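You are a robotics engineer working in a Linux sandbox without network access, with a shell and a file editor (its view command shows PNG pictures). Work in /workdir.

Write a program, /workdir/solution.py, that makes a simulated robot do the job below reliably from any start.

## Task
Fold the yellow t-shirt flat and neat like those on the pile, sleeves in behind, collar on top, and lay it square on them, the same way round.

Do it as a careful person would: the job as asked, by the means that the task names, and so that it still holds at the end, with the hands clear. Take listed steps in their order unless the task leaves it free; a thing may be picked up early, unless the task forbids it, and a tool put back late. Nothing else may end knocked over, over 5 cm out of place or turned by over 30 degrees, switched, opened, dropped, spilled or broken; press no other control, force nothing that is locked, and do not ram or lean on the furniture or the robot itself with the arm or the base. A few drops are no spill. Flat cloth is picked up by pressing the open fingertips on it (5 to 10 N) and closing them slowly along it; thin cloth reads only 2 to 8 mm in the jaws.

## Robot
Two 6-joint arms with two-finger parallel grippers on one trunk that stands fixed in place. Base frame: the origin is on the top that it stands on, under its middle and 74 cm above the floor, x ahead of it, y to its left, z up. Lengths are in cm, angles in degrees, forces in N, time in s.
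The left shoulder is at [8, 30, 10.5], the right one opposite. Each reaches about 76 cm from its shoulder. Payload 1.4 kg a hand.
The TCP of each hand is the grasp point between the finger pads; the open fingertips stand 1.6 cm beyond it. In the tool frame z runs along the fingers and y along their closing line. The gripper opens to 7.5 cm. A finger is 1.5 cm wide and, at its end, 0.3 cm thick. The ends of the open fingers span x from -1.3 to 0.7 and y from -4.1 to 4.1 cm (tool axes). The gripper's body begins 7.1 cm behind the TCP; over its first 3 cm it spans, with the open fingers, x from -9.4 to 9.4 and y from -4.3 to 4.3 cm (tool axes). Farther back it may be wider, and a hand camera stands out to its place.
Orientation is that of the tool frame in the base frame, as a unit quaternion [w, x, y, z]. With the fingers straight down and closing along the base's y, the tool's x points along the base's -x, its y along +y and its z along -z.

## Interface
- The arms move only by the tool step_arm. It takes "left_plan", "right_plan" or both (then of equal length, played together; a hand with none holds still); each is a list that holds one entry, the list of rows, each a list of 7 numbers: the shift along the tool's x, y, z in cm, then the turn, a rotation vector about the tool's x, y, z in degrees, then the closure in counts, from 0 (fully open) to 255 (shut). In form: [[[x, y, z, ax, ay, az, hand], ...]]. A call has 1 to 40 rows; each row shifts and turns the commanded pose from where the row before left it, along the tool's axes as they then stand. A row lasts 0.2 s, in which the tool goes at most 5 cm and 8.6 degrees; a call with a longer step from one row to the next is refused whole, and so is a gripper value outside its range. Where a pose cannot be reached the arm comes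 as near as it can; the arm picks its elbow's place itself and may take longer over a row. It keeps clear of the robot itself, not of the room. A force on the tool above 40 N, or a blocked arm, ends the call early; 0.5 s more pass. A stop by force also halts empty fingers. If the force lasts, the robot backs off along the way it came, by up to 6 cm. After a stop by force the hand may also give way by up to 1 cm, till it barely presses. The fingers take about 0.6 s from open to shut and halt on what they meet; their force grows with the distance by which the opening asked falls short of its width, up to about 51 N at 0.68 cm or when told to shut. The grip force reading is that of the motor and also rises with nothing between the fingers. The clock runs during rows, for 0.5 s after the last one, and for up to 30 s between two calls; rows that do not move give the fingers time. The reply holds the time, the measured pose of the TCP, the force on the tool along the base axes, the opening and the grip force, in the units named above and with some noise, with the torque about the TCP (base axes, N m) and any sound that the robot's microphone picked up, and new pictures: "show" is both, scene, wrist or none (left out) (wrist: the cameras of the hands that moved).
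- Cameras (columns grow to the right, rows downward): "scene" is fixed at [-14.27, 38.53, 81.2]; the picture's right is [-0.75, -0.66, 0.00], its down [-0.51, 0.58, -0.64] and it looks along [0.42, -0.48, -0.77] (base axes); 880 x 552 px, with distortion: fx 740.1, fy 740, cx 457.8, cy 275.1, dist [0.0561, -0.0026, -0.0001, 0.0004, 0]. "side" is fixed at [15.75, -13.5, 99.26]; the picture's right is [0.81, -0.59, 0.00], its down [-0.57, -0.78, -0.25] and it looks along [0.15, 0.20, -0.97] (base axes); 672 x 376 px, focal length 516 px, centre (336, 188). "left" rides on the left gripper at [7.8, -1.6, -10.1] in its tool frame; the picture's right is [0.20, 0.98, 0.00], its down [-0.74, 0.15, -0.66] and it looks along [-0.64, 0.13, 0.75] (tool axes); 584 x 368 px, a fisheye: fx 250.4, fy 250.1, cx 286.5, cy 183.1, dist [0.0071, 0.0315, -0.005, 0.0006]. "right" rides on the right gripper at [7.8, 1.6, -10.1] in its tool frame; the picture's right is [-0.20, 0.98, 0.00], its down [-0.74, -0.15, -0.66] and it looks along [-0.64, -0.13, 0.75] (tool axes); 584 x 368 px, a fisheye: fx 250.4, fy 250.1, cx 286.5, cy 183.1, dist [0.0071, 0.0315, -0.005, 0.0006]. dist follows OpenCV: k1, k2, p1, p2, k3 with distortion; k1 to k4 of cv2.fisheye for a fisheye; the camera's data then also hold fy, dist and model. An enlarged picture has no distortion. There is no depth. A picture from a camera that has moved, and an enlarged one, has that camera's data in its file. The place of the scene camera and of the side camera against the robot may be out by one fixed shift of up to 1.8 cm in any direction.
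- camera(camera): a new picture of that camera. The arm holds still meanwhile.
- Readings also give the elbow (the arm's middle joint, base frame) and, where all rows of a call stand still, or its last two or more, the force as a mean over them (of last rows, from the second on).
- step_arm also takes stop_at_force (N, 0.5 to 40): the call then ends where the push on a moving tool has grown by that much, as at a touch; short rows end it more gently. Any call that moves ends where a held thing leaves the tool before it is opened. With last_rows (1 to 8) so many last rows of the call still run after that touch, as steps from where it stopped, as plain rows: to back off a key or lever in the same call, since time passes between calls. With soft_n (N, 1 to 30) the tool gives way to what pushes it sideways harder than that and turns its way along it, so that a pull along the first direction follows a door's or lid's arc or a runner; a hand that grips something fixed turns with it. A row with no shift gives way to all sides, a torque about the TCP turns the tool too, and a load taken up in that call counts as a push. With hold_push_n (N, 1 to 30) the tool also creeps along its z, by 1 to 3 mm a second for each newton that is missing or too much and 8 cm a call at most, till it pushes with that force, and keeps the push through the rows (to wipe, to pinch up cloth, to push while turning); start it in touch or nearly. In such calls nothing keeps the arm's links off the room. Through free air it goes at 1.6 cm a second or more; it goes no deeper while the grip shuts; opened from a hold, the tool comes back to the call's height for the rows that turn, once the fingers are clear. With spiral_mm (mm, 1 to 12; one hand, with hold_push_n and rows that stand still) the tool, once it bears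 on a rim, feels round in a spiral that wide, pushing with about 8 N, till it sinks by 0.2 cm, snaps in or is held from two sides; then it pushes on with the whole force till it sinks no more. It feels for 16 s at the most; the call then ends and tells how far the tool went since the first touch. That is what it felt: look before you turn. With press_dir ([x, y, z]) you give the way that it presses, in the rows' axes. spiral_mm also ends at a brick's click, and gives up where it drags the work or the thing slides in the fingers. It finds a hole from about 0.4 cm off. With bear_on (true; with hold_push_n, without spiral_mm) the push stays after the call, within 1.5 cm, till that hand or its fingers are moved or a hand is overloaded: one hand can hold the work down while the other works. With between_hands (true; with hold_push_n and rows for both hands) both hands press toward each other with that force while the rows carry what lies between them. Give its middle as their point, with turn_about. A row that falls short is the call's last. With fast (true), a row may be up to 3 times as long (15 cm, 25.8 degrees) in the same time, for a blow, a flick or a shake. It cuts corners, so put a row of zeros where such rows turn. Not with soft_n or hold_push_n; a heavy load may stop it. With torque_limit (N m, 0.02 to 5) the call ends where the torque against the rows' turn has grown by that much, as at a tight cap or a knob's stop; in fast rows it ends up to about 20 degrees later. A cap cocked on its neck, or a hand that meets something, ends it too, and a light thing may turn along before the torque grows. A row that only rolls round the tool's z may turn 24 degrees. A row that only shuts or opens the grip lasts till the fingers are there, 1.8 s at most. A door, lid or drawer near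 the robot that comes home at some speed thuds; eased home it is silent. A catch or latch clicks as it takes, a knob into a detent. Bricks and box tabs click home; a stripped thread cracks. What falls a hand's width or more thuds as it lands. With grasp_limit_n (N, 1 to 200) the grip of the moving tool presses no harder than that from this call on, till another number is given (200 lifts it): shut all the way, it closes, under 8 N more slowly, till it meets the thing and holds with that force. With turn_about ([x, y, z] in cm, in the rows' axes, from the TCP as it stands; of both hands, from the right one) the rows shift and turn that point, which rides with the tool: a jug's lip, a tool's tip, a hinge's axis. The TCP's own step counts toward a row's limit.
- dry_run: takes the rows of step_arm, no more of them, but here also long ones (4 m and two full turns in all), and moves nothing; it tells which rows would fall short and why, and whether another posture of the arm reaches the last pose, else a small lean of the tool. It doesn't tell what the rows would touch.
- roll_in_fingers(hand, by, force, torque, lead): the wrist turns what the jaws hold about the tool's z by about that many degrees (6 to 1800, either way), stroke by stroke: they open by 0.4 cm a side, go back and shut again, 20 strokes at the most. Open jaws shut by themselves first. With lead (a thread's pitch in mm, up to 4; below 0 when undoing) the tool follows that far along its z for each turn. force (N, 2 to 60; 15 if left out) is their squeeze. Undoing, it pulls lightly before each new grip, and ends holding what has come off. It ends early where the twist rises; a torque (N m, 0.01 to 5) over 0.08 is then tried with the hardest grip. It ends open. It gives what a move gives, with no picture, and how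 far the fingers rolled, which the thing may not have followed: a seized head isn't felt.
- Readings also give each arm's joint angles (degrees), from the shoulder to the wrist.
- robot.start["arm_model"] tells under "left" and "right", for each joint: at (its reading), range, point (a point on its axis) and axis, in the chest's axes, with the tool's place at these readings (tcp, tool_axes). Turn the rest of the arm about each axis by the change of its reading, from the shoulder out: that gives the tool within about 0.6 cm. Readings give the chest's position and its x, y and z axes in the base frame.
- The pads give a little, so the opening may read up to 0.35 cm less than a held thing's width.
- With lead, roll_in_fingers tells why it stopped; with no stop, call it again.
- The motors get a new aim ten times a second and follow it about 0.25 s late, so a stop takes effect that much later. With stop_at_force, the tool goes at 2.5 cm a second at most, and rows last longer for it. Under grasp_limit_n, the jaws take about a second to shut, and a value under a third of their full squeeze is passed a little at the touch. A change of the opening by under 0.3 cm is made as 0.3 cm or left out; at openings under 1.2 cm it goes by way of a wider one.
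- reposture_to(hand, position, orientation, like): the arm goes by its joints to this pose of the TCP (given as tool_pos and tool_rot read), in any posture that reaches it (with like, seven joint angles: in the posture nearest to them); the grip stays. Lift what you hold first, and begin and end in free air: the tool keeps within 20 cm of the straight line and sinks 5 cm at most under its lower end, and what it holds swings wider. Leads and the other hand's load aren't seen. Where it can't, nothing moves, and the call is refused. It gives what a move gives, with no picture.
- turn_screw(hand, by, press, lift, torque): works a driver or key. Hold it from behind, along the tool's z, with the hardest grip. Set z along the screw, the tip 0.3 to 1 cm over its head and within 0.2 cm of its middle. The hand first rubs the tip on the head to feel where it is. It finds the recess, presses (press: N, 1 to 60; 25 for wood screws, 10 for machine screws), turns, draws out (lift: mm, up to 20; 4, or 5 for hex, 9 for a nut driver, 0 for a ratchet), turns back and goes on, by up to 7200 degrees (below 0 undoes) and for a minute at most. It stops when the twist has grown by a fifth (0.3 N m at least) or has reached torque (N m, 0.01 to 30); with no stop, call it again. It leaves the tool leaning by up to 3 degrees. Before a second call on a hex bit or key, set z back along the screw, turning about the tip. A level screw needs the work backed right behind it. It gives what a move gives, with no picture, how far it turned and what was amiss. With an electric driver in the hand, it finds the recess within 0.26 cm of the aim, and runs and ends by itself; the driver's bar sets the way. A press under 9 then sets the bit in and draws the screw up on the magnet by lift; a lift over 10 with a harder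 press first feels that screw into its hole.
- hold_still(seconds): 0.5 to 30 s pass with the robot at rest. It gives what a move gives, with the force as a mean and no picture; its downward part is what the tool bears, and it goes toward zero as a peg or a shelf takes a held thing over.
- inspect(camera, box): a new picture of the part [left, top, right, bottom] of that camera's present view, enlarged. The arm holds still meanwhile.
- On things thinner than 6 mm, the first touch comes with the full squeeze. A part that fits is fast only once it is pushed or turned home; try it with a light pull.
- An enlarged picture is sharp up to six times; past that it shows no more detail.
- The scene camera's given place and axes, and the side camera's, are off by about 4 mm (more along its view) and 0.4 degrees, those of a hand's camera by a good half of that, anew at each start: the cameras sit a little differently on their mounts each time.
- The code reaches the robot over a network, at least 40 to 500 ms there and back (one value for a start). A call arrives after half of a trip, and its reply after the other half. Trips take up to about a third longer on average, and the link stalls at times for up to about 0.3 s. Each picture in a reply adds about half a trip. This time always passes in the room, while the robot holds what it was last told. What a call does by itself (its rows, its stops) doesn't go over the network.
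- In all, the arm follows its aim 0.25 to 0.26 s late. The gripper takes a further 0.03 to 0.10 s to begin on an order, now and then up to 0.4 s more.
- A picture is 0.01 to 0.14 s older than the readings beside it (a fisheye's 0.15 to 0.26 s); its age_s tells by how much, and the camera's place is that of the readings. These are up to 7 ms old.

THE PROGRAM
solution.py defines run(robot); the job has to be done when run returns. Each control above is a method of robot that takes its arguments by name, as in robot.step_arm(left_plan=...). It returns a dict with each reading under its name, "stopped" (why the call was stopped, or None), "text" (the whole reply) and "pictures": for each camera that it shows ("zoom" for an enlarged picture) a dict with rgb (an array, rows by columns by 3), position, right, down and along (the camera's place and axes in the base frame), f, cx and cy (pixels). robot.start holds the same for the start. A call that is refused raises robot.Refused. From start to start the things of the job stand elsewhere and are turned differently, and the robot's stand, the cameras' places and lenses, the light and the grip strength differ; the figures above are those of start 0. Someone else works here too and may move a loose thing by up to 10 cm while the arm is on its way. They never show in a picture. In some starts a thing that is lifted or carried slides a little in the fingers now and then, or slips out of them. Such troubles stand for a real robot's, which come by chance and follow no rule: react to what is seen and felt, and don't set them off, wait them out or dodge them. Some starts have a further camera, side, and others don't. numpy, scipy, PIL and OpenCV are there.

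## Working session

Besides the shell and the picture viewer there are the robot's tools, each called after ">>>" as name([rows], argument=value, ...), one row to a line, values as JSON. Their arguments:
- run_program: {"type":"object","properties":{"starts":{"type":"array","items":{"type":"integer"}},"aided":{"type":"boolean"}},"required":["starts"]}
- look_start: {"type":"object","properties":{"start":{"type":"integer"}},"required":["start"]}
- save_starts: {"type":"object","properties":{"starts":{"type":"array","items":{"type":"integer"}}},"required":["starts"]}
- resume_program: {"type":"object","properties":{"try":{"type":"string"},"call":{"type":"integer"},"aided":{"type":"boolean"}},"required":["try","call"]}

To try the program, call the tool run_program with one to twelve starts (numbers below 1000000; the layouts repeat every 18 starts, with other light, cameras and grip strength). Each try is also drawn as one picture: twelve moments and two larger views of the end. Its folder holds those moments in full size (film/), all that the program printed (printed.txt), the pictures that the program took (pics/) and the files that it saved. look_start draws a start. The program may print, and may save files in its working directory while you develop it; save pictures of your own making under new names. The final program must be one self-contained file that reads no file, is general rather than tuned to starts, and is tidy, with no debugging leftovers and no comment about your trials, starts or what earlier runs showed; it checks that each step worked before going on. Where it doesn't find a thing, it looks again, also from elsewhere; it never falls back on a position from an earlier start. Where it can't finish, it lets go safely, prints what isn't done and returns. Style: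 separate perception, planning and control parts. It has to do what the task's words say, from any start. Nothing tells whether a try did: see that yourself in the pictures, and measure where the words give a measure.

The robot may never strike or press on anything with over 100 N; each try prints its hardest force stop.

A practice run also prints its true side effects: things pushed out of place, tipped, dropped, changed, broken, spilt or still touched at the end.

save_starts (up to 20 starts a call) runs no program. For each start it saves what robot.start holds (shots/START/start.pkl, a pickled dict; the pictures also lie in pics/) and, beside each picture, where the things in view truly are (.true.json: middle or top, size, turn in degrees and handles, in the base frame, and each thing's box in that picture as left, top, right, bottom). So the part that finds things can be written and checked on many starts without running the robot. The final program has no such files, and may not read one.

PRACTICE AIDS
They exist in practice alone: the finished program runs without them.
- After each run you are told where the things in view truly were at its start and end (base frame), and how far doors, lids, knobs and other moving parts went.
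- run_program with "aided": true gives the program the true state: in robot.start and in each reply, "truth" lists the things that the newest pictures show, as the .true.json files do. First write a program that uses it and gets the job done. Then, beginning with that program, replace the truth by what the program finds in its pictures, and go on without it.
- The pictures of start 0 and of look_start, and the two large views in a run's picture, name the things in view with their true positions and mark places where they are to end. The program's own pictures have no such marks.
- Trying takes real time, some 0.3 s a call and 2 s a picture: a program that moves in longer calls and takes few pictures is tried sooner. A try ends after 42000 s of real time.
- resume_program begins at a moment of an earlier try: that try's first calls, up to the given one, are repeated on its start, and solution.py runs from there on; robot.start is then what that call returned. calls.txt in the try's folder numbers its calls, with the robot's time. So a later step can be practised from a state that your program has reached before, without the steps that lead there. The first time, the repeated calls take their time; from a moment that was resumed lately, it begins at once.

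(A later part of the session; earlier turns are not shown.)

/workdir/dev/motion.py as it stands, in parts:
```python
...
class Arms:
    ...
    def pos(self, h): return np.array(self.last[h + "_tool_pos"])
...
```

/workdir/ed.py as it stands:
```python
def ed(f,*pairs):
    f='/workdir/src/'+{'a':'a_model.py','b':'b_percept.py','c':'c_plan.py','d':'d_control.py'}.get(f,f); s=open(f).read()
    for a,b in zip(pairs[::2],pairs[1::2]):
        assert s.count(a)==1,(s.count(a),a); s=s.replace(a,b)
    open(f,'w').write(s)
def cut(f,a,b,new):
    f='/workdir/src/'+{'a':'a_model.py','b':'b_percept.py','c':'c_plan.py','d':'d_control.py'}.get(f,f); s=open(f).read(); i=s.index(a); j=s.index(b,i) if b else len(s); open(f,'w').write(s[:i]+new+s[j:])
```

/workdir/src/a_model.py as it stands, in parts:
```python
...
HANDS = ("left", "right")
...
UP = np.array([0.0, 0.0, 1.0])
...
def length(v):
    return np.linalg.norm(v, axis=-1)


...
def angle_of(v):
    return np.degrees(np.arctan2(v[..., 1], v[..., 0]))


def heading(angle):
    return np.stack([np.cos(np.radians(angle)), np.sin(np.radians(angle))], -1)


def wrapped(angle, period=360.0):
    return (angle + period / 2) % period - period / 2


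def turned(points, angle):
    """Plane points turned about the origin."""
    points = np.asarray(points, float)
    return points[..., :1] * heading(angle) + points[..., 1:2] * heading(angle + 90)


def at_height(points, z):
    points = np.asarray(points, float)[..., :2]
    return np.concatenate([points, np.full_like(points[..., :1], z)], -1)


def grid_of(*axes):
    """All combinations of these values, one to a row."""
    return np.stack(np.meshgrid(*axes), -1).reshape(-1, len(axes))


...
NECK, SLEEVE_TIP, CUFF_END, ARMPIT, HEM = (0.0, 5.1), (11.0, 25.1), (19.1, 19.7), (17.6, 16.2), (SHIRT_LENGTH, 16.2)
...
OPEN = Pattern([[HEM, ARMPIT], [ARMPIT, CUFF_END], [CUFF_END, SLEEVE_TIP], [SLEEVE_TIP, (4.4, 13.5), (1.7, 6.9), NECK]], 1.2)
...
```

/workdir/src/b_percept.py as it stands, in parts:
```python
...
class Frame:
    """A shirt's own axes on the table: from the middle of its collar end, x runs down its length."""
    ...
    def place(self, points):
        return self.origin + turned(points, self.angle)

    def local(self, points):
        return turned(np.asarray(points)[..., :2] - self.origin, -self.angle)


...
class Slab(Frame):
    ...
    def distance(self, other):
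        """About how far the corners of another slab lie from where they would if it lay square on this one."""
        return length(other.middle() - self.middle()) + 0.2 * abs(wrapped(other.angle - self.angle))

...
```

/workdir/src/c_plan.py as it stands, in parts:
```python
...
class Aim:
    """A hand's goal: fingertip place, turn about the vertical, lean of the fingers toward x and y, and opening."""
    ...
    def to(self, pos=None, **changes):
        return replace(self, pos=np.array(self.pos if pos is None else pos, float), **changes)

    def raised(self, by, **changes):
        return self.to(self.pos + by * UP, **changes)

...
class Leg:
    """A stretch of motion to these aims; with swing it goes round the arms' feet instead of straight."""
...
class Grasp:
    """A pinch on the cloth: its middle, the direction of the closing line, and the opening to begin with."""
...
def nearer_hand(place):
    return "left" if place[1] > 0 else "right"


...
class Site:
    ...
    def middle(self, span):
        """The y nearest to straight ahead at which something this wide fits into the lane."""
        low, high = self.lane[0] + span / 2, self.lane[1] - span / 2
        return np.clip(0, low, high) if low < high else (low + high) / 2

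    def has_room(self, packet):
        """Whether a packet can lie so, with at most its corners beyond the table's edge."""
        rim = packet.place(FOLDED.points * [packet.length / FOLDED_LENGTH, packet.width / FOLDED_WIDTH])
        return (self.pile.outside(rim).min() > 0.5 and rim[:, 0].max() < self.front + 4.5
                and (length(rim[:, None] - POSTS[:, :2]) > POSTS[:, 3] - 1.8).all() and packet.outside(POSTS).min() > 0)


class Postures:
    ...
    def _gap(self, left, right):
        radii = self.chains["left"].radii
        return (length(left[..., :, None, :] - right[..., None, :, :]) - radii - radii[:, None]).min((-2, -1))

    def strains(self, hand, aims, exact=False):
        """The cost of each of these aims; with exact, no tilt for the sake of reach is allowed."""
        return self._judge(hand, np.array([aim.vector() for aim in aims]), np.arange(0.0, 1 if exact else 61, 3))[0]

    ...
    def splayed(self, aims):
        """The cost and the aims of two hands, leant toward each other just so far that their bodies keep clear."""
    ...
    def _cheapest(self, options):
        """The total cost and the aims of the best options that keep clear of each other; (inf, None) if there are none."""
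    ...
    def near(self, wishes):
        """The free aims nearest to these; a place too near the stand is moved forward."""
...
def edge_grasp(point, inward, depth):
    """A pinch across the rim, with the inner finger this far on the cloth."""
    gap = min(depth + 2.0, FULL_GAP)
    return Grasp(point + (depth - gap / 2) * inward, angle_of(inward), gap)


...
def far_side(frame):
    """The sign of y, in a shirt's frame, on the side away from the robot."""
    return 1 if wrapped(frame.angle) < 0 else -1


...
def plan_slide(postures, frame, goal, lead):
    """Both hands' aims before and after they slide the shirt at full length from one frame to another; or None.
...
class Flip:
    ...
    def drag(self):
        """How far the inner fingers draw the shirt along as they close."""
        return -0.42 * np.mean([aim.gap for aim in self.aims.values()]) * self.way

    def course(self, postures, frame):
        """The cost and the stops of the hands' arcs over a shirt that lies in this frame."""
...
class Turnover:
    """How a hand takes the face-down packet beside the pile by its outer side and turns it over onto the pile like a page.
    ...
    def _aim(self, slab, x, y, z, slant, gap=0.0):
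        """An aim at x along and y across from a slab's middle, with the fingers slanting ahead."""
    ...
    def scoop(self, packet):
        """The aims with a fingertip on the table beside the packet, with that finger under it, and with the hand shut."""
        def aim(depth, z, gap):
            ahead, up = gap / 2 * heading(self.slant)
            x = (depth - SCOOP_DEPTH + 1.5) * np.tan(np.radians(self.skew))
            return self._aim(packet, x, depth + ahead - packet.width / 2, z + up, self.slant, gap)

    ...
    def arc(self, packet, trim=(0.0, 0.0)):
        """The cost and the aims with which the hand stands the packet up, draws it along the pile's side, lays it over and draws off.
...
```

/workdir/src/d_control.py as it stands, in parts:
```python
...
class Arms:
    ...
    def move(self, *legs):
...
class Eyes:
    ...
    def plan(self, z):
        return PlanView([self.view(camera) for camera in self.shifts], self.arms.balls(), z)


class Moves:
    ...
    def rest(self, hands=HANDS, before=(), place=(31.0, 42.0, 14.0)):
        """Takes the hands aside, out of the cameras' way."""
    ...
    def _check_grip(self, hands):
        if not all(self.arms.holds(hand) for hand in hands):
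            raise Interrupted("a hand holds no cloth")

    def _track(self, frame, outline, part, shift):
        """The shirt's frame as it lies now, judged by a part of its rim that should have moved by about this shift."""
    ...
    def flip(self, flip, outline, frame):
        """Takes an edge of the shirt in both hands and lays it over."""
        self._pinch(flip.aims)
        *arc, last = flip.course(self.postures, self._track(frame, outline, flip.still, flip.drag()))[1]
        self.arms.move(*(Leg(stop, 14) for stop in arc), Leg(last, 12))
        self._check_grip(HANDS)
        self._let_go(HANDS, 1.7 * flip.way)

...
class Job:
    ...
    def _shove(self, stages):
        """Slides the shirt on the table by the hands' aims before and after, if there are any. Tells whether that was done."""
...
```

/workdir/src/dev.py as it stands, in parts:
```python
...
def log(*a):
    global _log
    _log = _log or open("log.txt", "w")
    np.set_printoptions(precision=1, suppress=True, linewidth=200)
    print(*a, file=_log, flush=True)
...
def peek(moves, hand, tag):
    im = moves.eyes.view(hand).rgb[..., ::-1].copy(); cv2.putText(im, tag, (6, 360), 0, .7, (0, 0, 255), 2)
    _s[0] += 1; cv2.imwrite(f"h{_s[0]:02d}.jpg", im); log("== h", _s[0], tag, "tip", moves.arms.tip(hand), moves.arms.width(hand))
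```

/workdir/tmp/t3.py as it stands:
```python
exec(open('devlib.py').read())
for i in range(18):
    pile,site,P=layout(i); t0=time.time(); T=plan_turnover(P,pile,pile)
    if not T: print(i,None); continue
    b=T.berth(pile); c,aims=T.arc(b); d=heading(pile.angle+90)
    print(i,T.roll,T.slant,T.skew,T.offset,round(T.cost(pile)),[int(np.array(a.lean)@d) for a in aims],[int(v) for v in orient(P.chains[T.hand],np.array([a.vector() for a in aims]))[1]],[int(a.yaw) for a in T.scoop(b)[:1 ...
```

```bash
cd /workdir && cat > tmp/e3.py <<'E'
from ed import ed, cut
cut('c','        stops = [(x, y + 3, 6.0, 22)','    def cost(self, packet)','''        stops = [(x, y + 3, 6.0, 22), (x, y + 9, 9.8, 0), (x + slide / 2, -14.0, 10.1, 0), (end[0] + over, -13.0, 10.3, -5),
                 (end[0] + over / 2, -8.5, 10.8, -20), (end[0], -3.5, 9.8, -35), (*end - [0, 3], 7.5, -50), (*end, 5.8, -60),
                 (*end + 1.5 * off, 6.4, -60, 3.0), (*end + 9 * off, 6.6, -60, 3.0), (*end + 9 * off, 13.0, -30, 3.0)]
        changes, costs, aims = grid_of(np.arange(-20, 61, 5), np.arange(0, 5)), [], []
        for x, y, z, slant, *gap in stops:
            options = [self._aim(self.pile, x, y + ahead, z, slant + steeper, *gap) for steeper, ahead in changes]
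            cost = self.postures.strains(self.hand, options, exact=z < 8) + abs(changes) @ [0.15, 3.0]
            costs.append(cost.min())
            aims.append(options[np.argmin(cost)])
        return np.mean(costs), aims

''')
cut('c','    def cost(self, packet)','def next_berth','''    def cost(self, packet):
        berth = self.berth(packet)
        strain = self.postures.strain(self.hand, self.scoop(berth), exact=True) if self.postures.site.has_room(berth) else np.inf
        return 0.4 * strain + 45 - self.slant + 0.3 * abs(self.skew) + 4 * abs(self.offset)


def plan_turnover(postures, pile):
    """The best turnover of a packet of the pile's size, or None."""
    way = -int(np.sign(pile.local(postures.site.centre)[1]))
    plans = [Turnover(postures, pile, nearer_hand(pile.middle()), way, *choice)
             for choice in itertools.product((1, -1), (45, 40, 35, 30), range(-40, 41, 10), np.arange(-24, 25, 1.5))]
    costs = np.array([plan.cost(pile) for plan in plans])
    best = (plans[i] for i in np.argsort(costs)[:min(60, np.isfinite(costs).sum())])
    return next((plan for plan in best if plan.arc(plan.berth(pile))[0] < 15), None)


''')
ed('d','legs[:3]','legs[:4]','legs[3:-3]); peek(self, hand, "down"); legs = legs[-6:]','legs[4:-3]); peek(self, hand, "down"); legs = legs[-7:]','move(*legs[3:])','move(*legs[4:])')
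# flips
cut('c','    def course(self, postures, frame)','def near_side_flaw','''    def course(self, postures, frame):
        """The cost and the stops of the hands' arcs over a shirt that lies in this frame.

        In the last two they open and brush on over the edge, so that it lies down flat."""
        runs = {hand: frame.place(self.ends[hand]) - aim.pos[:2] for hand, aim in self.aims.items()}
        costs, stops = zip(*(postures.splayed({
            hand: Aim(at_height(aim.pos[:2] + share * runs[hand] + beyond * self.way, self.height + rise * min(length(runs[hand]), 21.0)),
                      aim.yaw, tuple(aim.lean - leant * self.slant * self.way), 2.5 * (beyond > 0)) for hand, aim in self.aims.items()})
            for share, beyond, rise, leant in ((0.25, 0, 0.29, 0), (0.57, 0, 0.36, 0.2), (0.83, 0, 0.23, 0.6), (1, 0, 0, 1), (1, 1, 0.01, 0.8), (1, 6, 0, 0))))
        return sum(costs), stops


''')
cut('c','def cuff_overhang','def side_flip_grasps','''def place_for_side_flip(match, site):
    """Where the shirt has to lie for the fingers to find room on the table at its far sleeve; None if they do as it is."""
    side, limit = far_side(match), min(site.front, 50.0) - 1.3
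    tip = np.array(SLEEVE_TIP) * [1, side]
    if match.place(tip)[0] < limit:
        return None
    angle = -side * 86.0
    return Frame(np.array([limit - 1.2 - turned(tip, angle)[0], site.middle(40) - 2 * side - turned(OPEN.middle, angle)[1]]), angle)


''')
ed('c','''    """Pinches across the far cuff and the far side seam, at the hem."""''','''    """Pinches across the tip of the far sleeve and the far side seam, at the hem."""''',
' + 10 * np.maximum(outline.rim[:, 0] + 2.0 - site.front, 0)','',
'''((13.0, 23.0), corner - (2.0, 0.0)))
    return [edge_grasp(cuff + 0.5 * inward, inward, 3.5), edge_grasp(seam, inward, 3.0)]''','''((SLEEVE_TIP[0], 30.0), corner - (2.0, 0.0)))
    return [Grasp(tip + 1.3 * inward, angle_of(inward), 4.6), edge_grasp(seam, inward, 3.0)]''','cuff, seam = (','tip, seam = (',
'def side_flip_grasps(outline, match, site)','def side_flip_grasps(outline, match)','side_flip_grasps(outline, match, postures.site)','side_flip_grasps(outline, match)',
'np.clip(3 * (match.place(list(ends.values()))[:, 0].min() - 17), 0, 20)','np.clip(3 * (match.place(list(ends.values()))[:, 0].min() - 10), 0, 25)',
'heading(match.angle + 90), 1.8, slant','heading(match.angle + 90), 1.6, slant','strip.angle))[0] < 90','strip.angle))[0] < 135',
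'clear = np.flatnonzero(self._gap(left[i], right) > 2.2)','clear = np.flatnonzero(self._gap(left[i], right) > room)','def _cheapest(self, options):','def _cheapest(self, options, room=2.2):',
'''np.zeros(1))
        return self._cheapest(options)''','''np.zeros(1))
        return self._cheapest(options, 5.0)''',
'''        self.chains, self.site = chains, site
''','''        self.chains, self.site = chains, site
        self.ease = dict.fromkeys(HANDS, 0.0)
''','aim.raised(-min(0.35','aim.raised(self.ease[hand] - min(0.35')
cut('d','        beyond = cuff_overhang','        flip = self.misses < 3','''        goal = place_for_side_flip(match, self.postures.site)
        log("NOTE tip", match.place(np.array(SLEEVE_TIP) * [1, far_side(match)]), match.angle, goal)  # dev
        if goal:
            return self.fold_far_side if self._shove(plan_slide(self.postures, match, goal, 6.0)) else self.open_up
''')
cut('d','        *arc, last = flip.course','    def shove','''        *arc, opened, beyond = flip.course(self.postures, self._track(frame, outline, flip.still, flip.drag()))[1]
        self.arms.move(*(Leg(stop, 13) for stop in arc))
        self._check_grip(HANDS)
        self.rest(before=[Leg(opened, 10, 0.4), Leg(beyond, 10), Leg(self.postures.near({hand: aim.raised(7.0) for hand, aim in beyond.items()}), 30)])

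''')
cut('d','        ends = {hand: end.to(end.pos + 0.7','    def _feel_for_table','''        turn = max(abs(end.yaw - starts[hand].yaw) for hand, end in ends.items())
        self.arms.move(Leg(starts, seconds=1.0))
        goals = {hand: self.arms.tip(hand) + end.pos - starts[hand].pos for hand, end in ends.items()}
        self.arms.move(Leg(ends, 12, max(turn / 50, 0.6)))
        ends = {hand: end.to(end.pos + at_height(np.clip(goals[hand] - self.arms.tip(hand), -3, 3), 0.0)) for hand, end in ends.items()}
        self.arms.move(Leg(ends, 6, 0.4), *(Leg({hand: end.to(goals[hand] + up * UP) for hand, end in ends.items()}, 20) for up in (1.0, 7.0)))

''')
ed('d','''        self.arms.move(Leg(down, seconds=0.4), Leg(down), Leg(shut), Leg(shut),
                       Leg({hand: aim.raised(3.0, gap=0.0) for hand, aim in aims.items()}, seconds=0.4))
''','''        try:
            self.arms.move(Leg(down, seconds=0.4), Leg(down), Leg(shut), Leg(shut),
                           Leg({hand: aim.raised(3.0, gap=0.0) for hand, aim in aims.items()}, seconds=0.4))
        except Interrupted as stop:
            for hand in aims:
                if hand in str(stop) and "force" in str(stop):
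                    self.postures.ease[hand] = min(self.postures.ease[hand] + 0.4, 0.8)
            raise
''','askew = length(laid.middle() - self.pile.middle()) + 0.2 * abs(wrapped(laid.angle - self.pile.angle))','askew = self.pile.distance(laid)\n        return None  # dev')
E
PYTHONPATH=. python tmp/e3.py; python tmp/t3.py | cut -c1-150; cat fake.py | head -70
```

```text
"""Kinematic stand-in: fake.py START scenario,scenario,...  (one scenario per release)"""
import pickle,sys,os,numpy as np, importlib.util, cv2
from scipy.spatial.transform import Rotation as Rot
import glob,json
def truth(i):
    T=[json.load(open(f)) for f in glob.glob(f'/workdir/shots/{i}/pics/*.true.json')]
    return [t for j in T for t in (j if isinstance(j,list) else j.get('things',j))]
class Done(BaseException): pass
class Fake:
    class Refused(Exception): pass
    def __init__(s,i,m,scen):
        s.start=pickle.load(open(f'/workdir/shots/{i}/start.pkl','rb')); s.s=dict(s.start); s.start['truth']=truth(i); s.m=m; s.scen=scen; s.k=0; s.shut=False; s.i=i
        s.ch={h:m.Chain(h,s.start['arm_model'][h],np.array(s.start['chest position'])) for h in m.HANDS}
    def low(s,h,P,rows):
        s.held=getattr(s,'held',{})
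        for p,r in zip(P,rows):
            if r[6]==255 and p[2]<4: s.held[h]=True
            elif r[6]<200 and s.held.get(h): s.held[h]=False; s.rel=True
        if P[:,2].min()<6 and rows[-1][6]==0 and P[-1,2]>P[:,2].min()+5 and len(rows)>8 and P[0,2]<11: 
            low=P[P[:,2]<P[:,2].min()+1.2]; turn=-sum(r[5] for r in rows); print('shove',h,low[0].round(),low[-1].round(),round(turn))
            if hasattr(s,'pose') and (h=='left' or not s.both): c,a=s.pose; s.pose=low[-1,:2]+s.m.turned(c-low[0,:2],turn/1.08),a+turn/1.08
        return bool(s.held.get(h))
    def step_arm(s,**k):
        m=s.m; B={}; s.both='left_plan' in k and 'right_plan' in k
        n=max(len(k[h+'_plan'][0]) for h in m.HANDS if h+'_plan' in k)
        for h in m.HANDS:
            rows=k[h+'_plan'][0] if h+'_plan' in k else [[0]*7]*n; assert len(rows)==n<=40
            q=s.s[h+'_tool_rot'];R=Rot.from_quat(list(q[1:])+[q[0]]);p=np.array(s.s[h+'_tool_pos']); P=[];Rs=[]
            f=3 if k.get('fast') else 1
            for r in rows:
                assert np.linalg.norm(r[:3])<=5*f and np.linalg.norm(r[3:6])<=8.6*f,r
                p=p+R.apply(r[:3]);R=R*Rot.from_rotvec(r[3:6],degrees=True); P.append(p+R.apply(m.TIP_IN_TOOL)); Rs.append(R.as_matrix())
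            P,Rs=np.array(P),np.array(Rs); c=s.ch[h]; B[h]=c.balls(P,Rs); sl=c.slack(P,Rs); cl=c.clearance(B[h])
            if sl.min()<0: print('t',s.s['time'],h,'REACH',P[sl.argmin()].round(),sl.min().round())
            if np.nanmin(cl)<1: print('t',s.s['time'],h,'STAND',P[np.nanargmin(cl)].round(),np.nanmin(cl).round(1))
            if np.nanmax(B[h][...,0]+c.radii)>56: print('t',s.s['time'],h,'WALL',np.nanmax(B[h][...,0]+c.radii).round(1))
            if h+'_plan' in k:
                q=R.as_quat(); s.s[h+'_tool_rot']=[q[3],*q[:3]]; s.s[h+'_tool_pos']=list(p); s.s[h+'_width']=max(.4*s.low(h,P,rows),7.5*(1-r[6]/255))
        d=(np.linalg.norm(B['left'][:,:,None]-B['right'][:,None],axis=-1)-c.radii-c.radii[:,None]).min((1,2))
        if np.nanmin(d)<1: print('t',s.s['time'],'ARMS row',np.nanargmin(d),np.nanmin(d).round(1))
        if getattr(s,'rel',0): s.k+=1; s.rel=False
        s.s['time']=round(s.s['time']+.2*n+.6,1)
        return dict(s.s)
    def hold_still(s,seconds): return dict(s.s)
    def camera(s,camera):
        m=s.m
        if s.k>=len(s.scen): raise Done
        sc=s.scen[s.k]; pic=dict(s.s['pictures'][camera])
        if camera in m.HANDS:
            g=m.SIDE[camera]; R=m.matrix_of(s.s[camera+'_tool_rot']); A=np.array([[.2*g,.98,0],[-.74,.15*g,-.66],[-.64,.13*g,.75]])@R.T
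            pic.update(position=s.s[camera+'_tool_pos']+R@[7.8,-1.6*g,-10.1],right=A[0],down=A[1],along=A[2]); v=m.View(pic)
            px=np.moveaxis(np.indices(pic['rgb'].shape[:2])[::-1],0,-1).astype(float)
            side=s.camera('side')['pictures']['side']; im=m.sampled(side['rgb'],m.View(side).project(m.at_height(v.on_plane(px,0),0))); im[im.max(-1)==0]=(80,120,170)
            t=[t for t in s.start['truth'] if 'teal' in t['name']][0]; a=t['yaw']-90; pile=m.Slab(np.array(t['centre'][:2])-11.45*m.heading(a),a)
            P=pile.local(v.on_plane(px,2.5)); o=m.FOLDED.outside(P); im[o<6]=(80,120,170); im[o<0]=(40,130,125); im[m.length(P-m.PRINT)<3.5]=(220,220,220)
            if sc=='piled': P=pile.local(v.on_plane(px,5.5)); im[m.FOLDED.outside(P)<0]=(210,170,40); im[m.length(P-m.PRINT)<3.5]=(220,220,220)
            pic['rgb']=im
        elif sc!='heap':
            im=pic['rgb'].copy(); v=m.View(pic); rng=np.random.default_rng(s.i*100+s.k)
            poly=lambda P,c: cv2.fillPoly(im,[np.rint(v.project(m.at_height(P,0))*16).astype(np.int32)],c,shift=4)
            poly([[10,-33],[44,-33],[44,30],[10,30],[10,19],[6.5,19],[6.5,-19],[10,-19]],(80,120,170))
            if sc.endswith('.npz'):
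                z=np.load(sc); H,W=im.shape[:2]; P=v.on_plane(np.moveaxis(np.indices((H,W))[::-1],0,-1).astype(float),0.4); im=m.on_grid(z['rgb'],P)
            else:
                if sc in('up','down'): a=(90 if s.i%2 else -90)+rng.uniform(-25,25); c=np.array([28,-3])+rng.uniform(-2,2,2)
                else:
                    if not hasattr(s,'pose'): s.pose=np.array([24,-2.])+rng.uniform(-1,1,2),(90 if s.i%2 else -90)+rng.uniform(-3,3)
                    c,a=s.pose
                T=lambda P: c+m.turned(np.array(P)-m.OPEN.middle,a); P=m.OPEN.points.copy()
                if sc=='first': g=np.sign(a); P[:,1]=g*np.minimum(g*P[:,1],9.5)Traceback (most recent call last):
  File "/workdir/tmp/t3.py", line 3, in <module>
    pile,site,P=layout(i); t0=time.time(); T=plan_turnover(P,pile,pile)
                                             ~~~~~~~~~~~~~^^^^^^^^^^^^^
TypeError: plan_turnover() takes 2 positional arguments but 3 were given
```

```bash
cd /workdir && wc -l src/* && cat src/a_model.py
```

```text
   245 src/a_model.py
   390 src/b_percept.py
   634 src/c_plan.py
   567 src/d_control.py
    76 src/dev.py
  1912 total
"""Spread out the yellow t-shirt, fold it like those on the pile and lay it on them.

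Lengths are in cm and angles in degrees, in the robot's base frame. The file has four parts:
models (robot, cameras, shirt), perception, planning and control.
"""
import itertools
from copy import copy
from dataclasses import dataclass, replace
from functools import partial

import cv2
import numpy as np
from scipy import ndimage, optimize
from scipy.spatial import cKDTree
from scipy.spatial.transform import Rotation

# ======================================================================================
# Models
# ======================================================================================

HANDS = ("left", "right")
SIDE = {"left": 1, "right": -1}
UP = np.array([0.0, 0.0, 1.0])
FINGERS_DOWN = np.diag([-1.0, 1.0, -1.0])
TIP_IN_TOOL = np.array([-0.3, 0.0, 1.6])
FULL_GAP = 7.5
SHUT_FINGERS = np.array([[x, side * y, z] for side in (1, -1) for x, y, z in
                         ((1.0, 0.6, 1.9), (-1.6, 0.6, 1.9), (1.8, 3.3, -4.5), (-5.0, 3.3, -4.5), (-6.0, 4.8, -7.5), (2.0, 4.8, -10.5))])

# Upright parts of the stand (x, y, height, radius), and the plates under the arms.
POSTS = np.array([[0, 0, 3, 5.8], [0, 0, 70, 2.5], [6, 30, 10, 6.0], [6, -30, 10, 6.0]])
POLE_LEAN = 0.16
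PLATE_X, PLATE_Y = (2.4, 9.6), (20.0, 40.0)

# Balls (x, y, z, radius) that enclose the left hand's fingers, body and camera, in the tool frame.
FINGER_BALLS = 4
HAND_BALLS = np.array([[-0.3, 2.5, -0.5, 1.8], [-0.3, -2.5, -0.5, 1.8], [-2.5, 3, -5.2, 2.8], [-2.5, -3, -5.2, 2.8],
                       [-4.4, 2.8, -8.4, 3.6], [-4.4, -2.8, -8.4, 3.6], [-4.4, 0, -13, 3.4],
                       [2.5, -0.9, -11.6, 1.6], [8.8, -1.7, -11.4, 2.2]])


def length(v):
    return np.linalg.norm(v, axis=-1)


def unit(v):
    return np.asarray(v, float) / np.maximum(length(v), 1e-9)[..., None]


def angle_of(v):
    return np.degrees(np.arctan2(v[..., 1], v[..., 0]))


def heading(angle):
    return np.stack([np.cos(np.radians(angle)), np.sin(np.radians(angle))], -1)


def wrapped(angle, period=360.0):
    return (angle + period / 2) % period - period / 2


def turned(points, angle):
    """Plane points turned about the origin."""
    points = np.asarray(points, float)
    return points[..., :1] * heading(angle) + points[..., 1:2] * heading(angle + 90)


def at_height(points, z):
    points = np.asarray(points, float)[..., :2]
    return np.concatenate([points, np.full_like(points[..., :1], z)], -1)


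def grid_of(*axes):
    """All combinations of these values, one to a row."""
    return np.stack(np.meshgrid(*axes), -1).reshape(-1, len(axes))


def matrix_of(quaternion):
    return Rotation.from_quat(np.roll(quaternion, -1)).as_matrix()


def resampled(line, step):
    """Points at even steps along a polyline."""
    line = np.asarray(line, float)
    run = np.r_[0, np.cumsum(length(np.diff(line, axis=0)))]
    count = max(int(round(run[-1] / step)), 2)
    stops = (np.arange(count) + 0.5) * run[-1] / count
    return np.stack([np.interp(stops, run, column) for column in line.T], -1)


class Chain:
    """Closed-form kinematics and rough shape of one arm. Poses are given at the fingertips."""

    def __init__(self, hand, model, chest):
        live = [i for i, axis in enumerate(model["axis"]) if np.any(axis)]
        point, axis = np.array(model["point"])[live] + chest, unit(np.array(model["axis"])[live])
        tool = Rotation.from_matrix(np.array(model["tool_axes"]).T).as_matrix()
        tip = np.array(model["tcp"]) + chest + tool @ TIP_IN_TOOL
        wrist = point[5] + axis[5] * ((point[4] - point[5]) @ axis[5])
        self.range = np.array(model["range"])[live]
        self.foot = point[0, :2]
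        self.shoulder = length((point[1] - point[0])[:2]), point[1, 2]
        self.links = length(np.diff([*point[1:4], wrist], axis=0))
        self.wrist_in_tool = tool.T @ (wrist - tip)
        self.hand_balls = HAND_BALLS[:, :3] * [1, SIDE[hand], 1] - TIP_IN_TOOL
        self.radii = np.r_[HAND_BALLS[:, 3], 3.8, 4.0, 4.4, 3.8, 3.8, 4.4, 5.5, 3.8, 3.8, 3.8, 4.2]
        self.sign = np.sign([axis[0, 2], 1, 1, 1, np.cross(axis[4], tool[:, 2]) @ axis[3], -axis[5] @ tool[:, 2]])
        self.zero = np.array(model["at"])[live] - self._solve(tip, tool)[0]

    def _solve(self, tip, rot):
        """Joint angles and the places of the joints from wrist to shoulder; NaN where out of reach."""
        wrist = tip + rot @ self.wrist_in_tool
        flat = wrist[..., :2] - self.foot
        out = at_height(unit(flat), 0.0)
        along = rot[..., 2]
        pitch = np.arctan2((along * out).sum(-1), along[..., 2]) % (2 * np.pi)
        swing = np.arcsin(np.clip(along[..., 1] * out[..., 0] - along[..., 0] * out[..., 1], -1, 1))

        def ray(tilt):
            return out * np.sin(tilt)[..., None] + UP * np.cos(tilt)[..., None]

        hinge = ray(pitch + np.pi / 2)
        roll = np.arctan2((rot[..., 1] * hinge).sum(-1), (rot[..., 0] * hinge).sum(-1))
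        a, b, c = self.links
        r = length(flat) - self.shoulder[0] - c * np.sin(pitch)
        z = wrist[..., 2] - self.shoulder[1] - c * np.cos(pitch)
        with np.errstate(invalid="ignore"):
            elbow = np.arccos((r * r + z * z - a * a - b * b) / (2 * a * b))
        upper = np.arctan2(r, z) - np.arctan2(b * np.sin(elbow), a + b * np.cos(elbow))
        angles = np.stack([np.arctan2(flat[..., 1], flat[..., 0]), upper, elbow, pitch - upper - elbow, swing, roll], -1)
        shoulder = at_height(self.foot, self.shoulder[1]) + self.shoulder[0] * out
        places = wrist, wrist - 5.5 * hinge, wrist - c * ray(pitch), shoulder + a * ray(upper), shoulder
        return np.degrees(angles) * self.sign, places, ray(upper + elbow - np.pi / 2)

    def slack(self, tip, rot):
        """Degrees left to the nearest joint limit; negative where a pose is out of reach."""
        angles = self._solve(tip, rot)[0]
        room = np.minimum(angles + self.zero - self.range[:, 0], self.range[:, 1] - angles - self.zero).min(-1)
        return np.nan_to_num(np.minimum(room, (angles[..., 2] - 14) / 3), nan=-99.0)

    def balls(self, tip, rot):
        """Centres of the balls that enclose hand and arm."""
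        _, (wrist, motor, end, elbow, shoulder), crest = self._solve(tip, rot)
        links = (end, elbow + 5 * crest), (elbow, shoulder)
        arm = [wrist, motor] + [a + share * (b - a) for a, b in links for share in (0, 0.25, 0.5, 0.75)] + [shoulder]
        hand = tip[..., None, :] + self.hand_balls @ np.swapaxes(rot, -1, -2)
        return np.concatenate([hand, np.stack(arm, -2)], -2)

    def clearance(self, balls):
        """Least gap of hand and forearm to the stand, and of the hand to its own upper arm."""
        hand, free = len(HAND_BALLS), len(self.radii) - 4
        offset = balls[..., :free, None, :] - POSTS[:, :3]
        offset[..., 2] = np.maximum(offset[..., 2], 0)
        stand = length(offset) - POSTS[:, 3] - self.radii[:free, None]
        own = length(balls[..., :hand, None, :] - balls[..., None, free:, :]) - self.radii[:hand, None] - self.radii[free:]
        return np.minimum(stand.min((-2, -1)), own.min((-2, -1)))

    def bearing(self, point):
        return angle_of(np.asarray(point, float)[..., :2] - self.foot)


class View:
    """One picture with its camera."""

    def __init__(self, picture, shift=0.0):
        self.rgb = picture["rgb"]
        self.pos = np.array(picture["position"], float) + shift
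        self.axes = np.array([picture["right"], picture["down"], picture["along"]], float)
        self.focal = np.array([picture["f"], picture.get("fy", picture["f"])], float)
        self.centre = np.array([picture["cx"], picture["cy"]], float)
        self.dist = np.array(picture.get("dist", np.zeros(5)), float)
        self.fisheye = picture.get("model") == "fisheye"
        self.clear = np.ones(self.rgb.shape[:2], np.float32)

    def block(self, corners):
        """Marks as hidden what lies behind the solid with these corners."""
        pixels = self.project(corners, np.pi / 2)
        cv2.fillConvexPoly(self.clear, cv2.convexHull(np.rint(pixels).astype(np.int32)), 0)

    def moved(self, pivot, rot, place):
        """The same picture, with its camera turned about a point and carried along with it to a new place."""
        view = copy(self)
        view.pos, view.axes = place + rot @ (self.pos - pivot), self.axes @ rot.T
        return view

    def corrected(self, change):
        """The same picture, with a rotation vector and a shift added to its camera's pose."""
        return self.moved(self.pos, Rotation.from_rotvec(change[:3], degrees=True).as_matrix(), self.pos + change[3:])

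    def project(self, points, widest=1.0):
        """Pixels of points in space; far outside the picture for points out of view."""
        d = (np.asarray(points, float) - self.pos) @ self.axes.T
        k = self.dist
        if self.fisheye:
            r = np.maximum(length(d[..., :2]), 1e-9)
            a = np.arctan2(r, d[..., 2])
            a2 = a * a
            xy = d[..., :2] * (a * (1 + a2 * (k[0] + a2 * (k[1] + a2 * (k[2] + a2 * k[3])))) / r)[..., None]
            ahead = a < widest
        else:
            x, y = np.moveaxis(d[..., :2] / np.maximum(d[..., 2:], 1), -1, 0)
            r2 = np.minimum(x * x + y * y, 4)
            s = 1 + r2 * (k[0] + r2 * (k[1] + r2 * k[4]))
            xy = np.stack([x * s + 2 * k[2] * x * y + k[3] * (r2 + 2 * x * x),
                           y * s + k[2] * (r2 + 2 * y * y) + 2 * k[3] * x * y], -1)
            ahead = d[..., 2] > 1
        return np.where(ahead[..., None], xy * self.focal + self.centre, -1e4)

    def on_plane(self, pixels, z):
        """Where the rays through these pixels meet the level plane at height z."""
        pixels = np.asarray(pixels, float)
        camera = np.array([[self.focal[0], 0, self.centre[0]], [0, self.focal[1], self.centre[1]], [0, 0, 1]])
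        undistort = cv2.fisheye.undistortPoints if self.fisheye else cv2.undistortPoints
        rays = at_height(undistort(pixels.reshape(-1, 1, 2), camera, self.dist).reshape(pixels.shape), 1.0) @ self.axes
        return (self.pos + rays * (z - self.pos[2]) / np.minimum(rays[..., 2:], -1e-3))[..., :2]


class Pattern:
    """The rim of a shirt: x runs from the collar down its length, y across from the middle."""

    def __init__(self, half, dip):
        """Takes the edges of one half, from the lower end up to the neck, and the depth of the neckline."""
        mirrored = [np.array(edge[::-1]) * [1, -1] for edge in half[::-1]]
        end = [mirrored[-1][-1], half[0][0]]
        neck = [NECK, (0.8 * dip, 2.8), (dip, 0.0), (0.8 * dip, -2.8), mirrored[0][0]]
        edges = [resampled(edge, 1.0) for edge in [end, *half, neck, *mirrored]]
        self.middle = np.array([half[0][0][0] / 2, 0.0])
        self.points = np.concatenate(edges)
        self.normals = np.concatenate([turned(unit(np.gradient(edge, axis=0)), -90) for edge in edges])
        self.edge = np.concatenate([np.full(len(edge), i) for i, edge in enumerate(edges)])
        self.corners = np.flatnonzero(self.edge != np.roll(self.edge, 1))
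        self.tree = cKDTree(self.points)

    def outside(self, points):
        """How far points lie outside the rim; negative inside it."""
        nearest = self.tree.query(points)[1]
        return ((points - self.points[nearest]) * self.normals[nearest]).sum(-1)


SHIRT_LENGTH, FOLDED_LENGTH, FOLDED_WIDTH = 43.2, 22.9, 18.9
PILE_HEIGHT, PILE_RIM_HEIGHT, PACKET_RIM_HEIGHT = 4.2, 2.8, 1.6
NECK, SLEEVE_TIP, CUFF_END, ARMPIT, HEM = (0.0, 5.1), (11.0, 25.1), (19.1, 19.7), (17.6, 16.2), (SHIRT_LENGTH, 16.2)
PRINT = np.array([17.0, 0.0])
OPEN = Pattern([[HEM, ARMPIT], [ARMPIT, CUFF_END], [CUFF_END, SLEEVE_TIP], [SLEEVE_TIP, (4.4, 13.5), (1.7, 6.9), NECK]], 1.2)
FOLDED = Pattern([[(FOLDED_LENGTH, FOLDED_WIDTH / 2), (1.8, FOLDED_WIDTH / 2)], [(1.8, FOLDED_WIDTH / 2), NECK]], 0.0)
```

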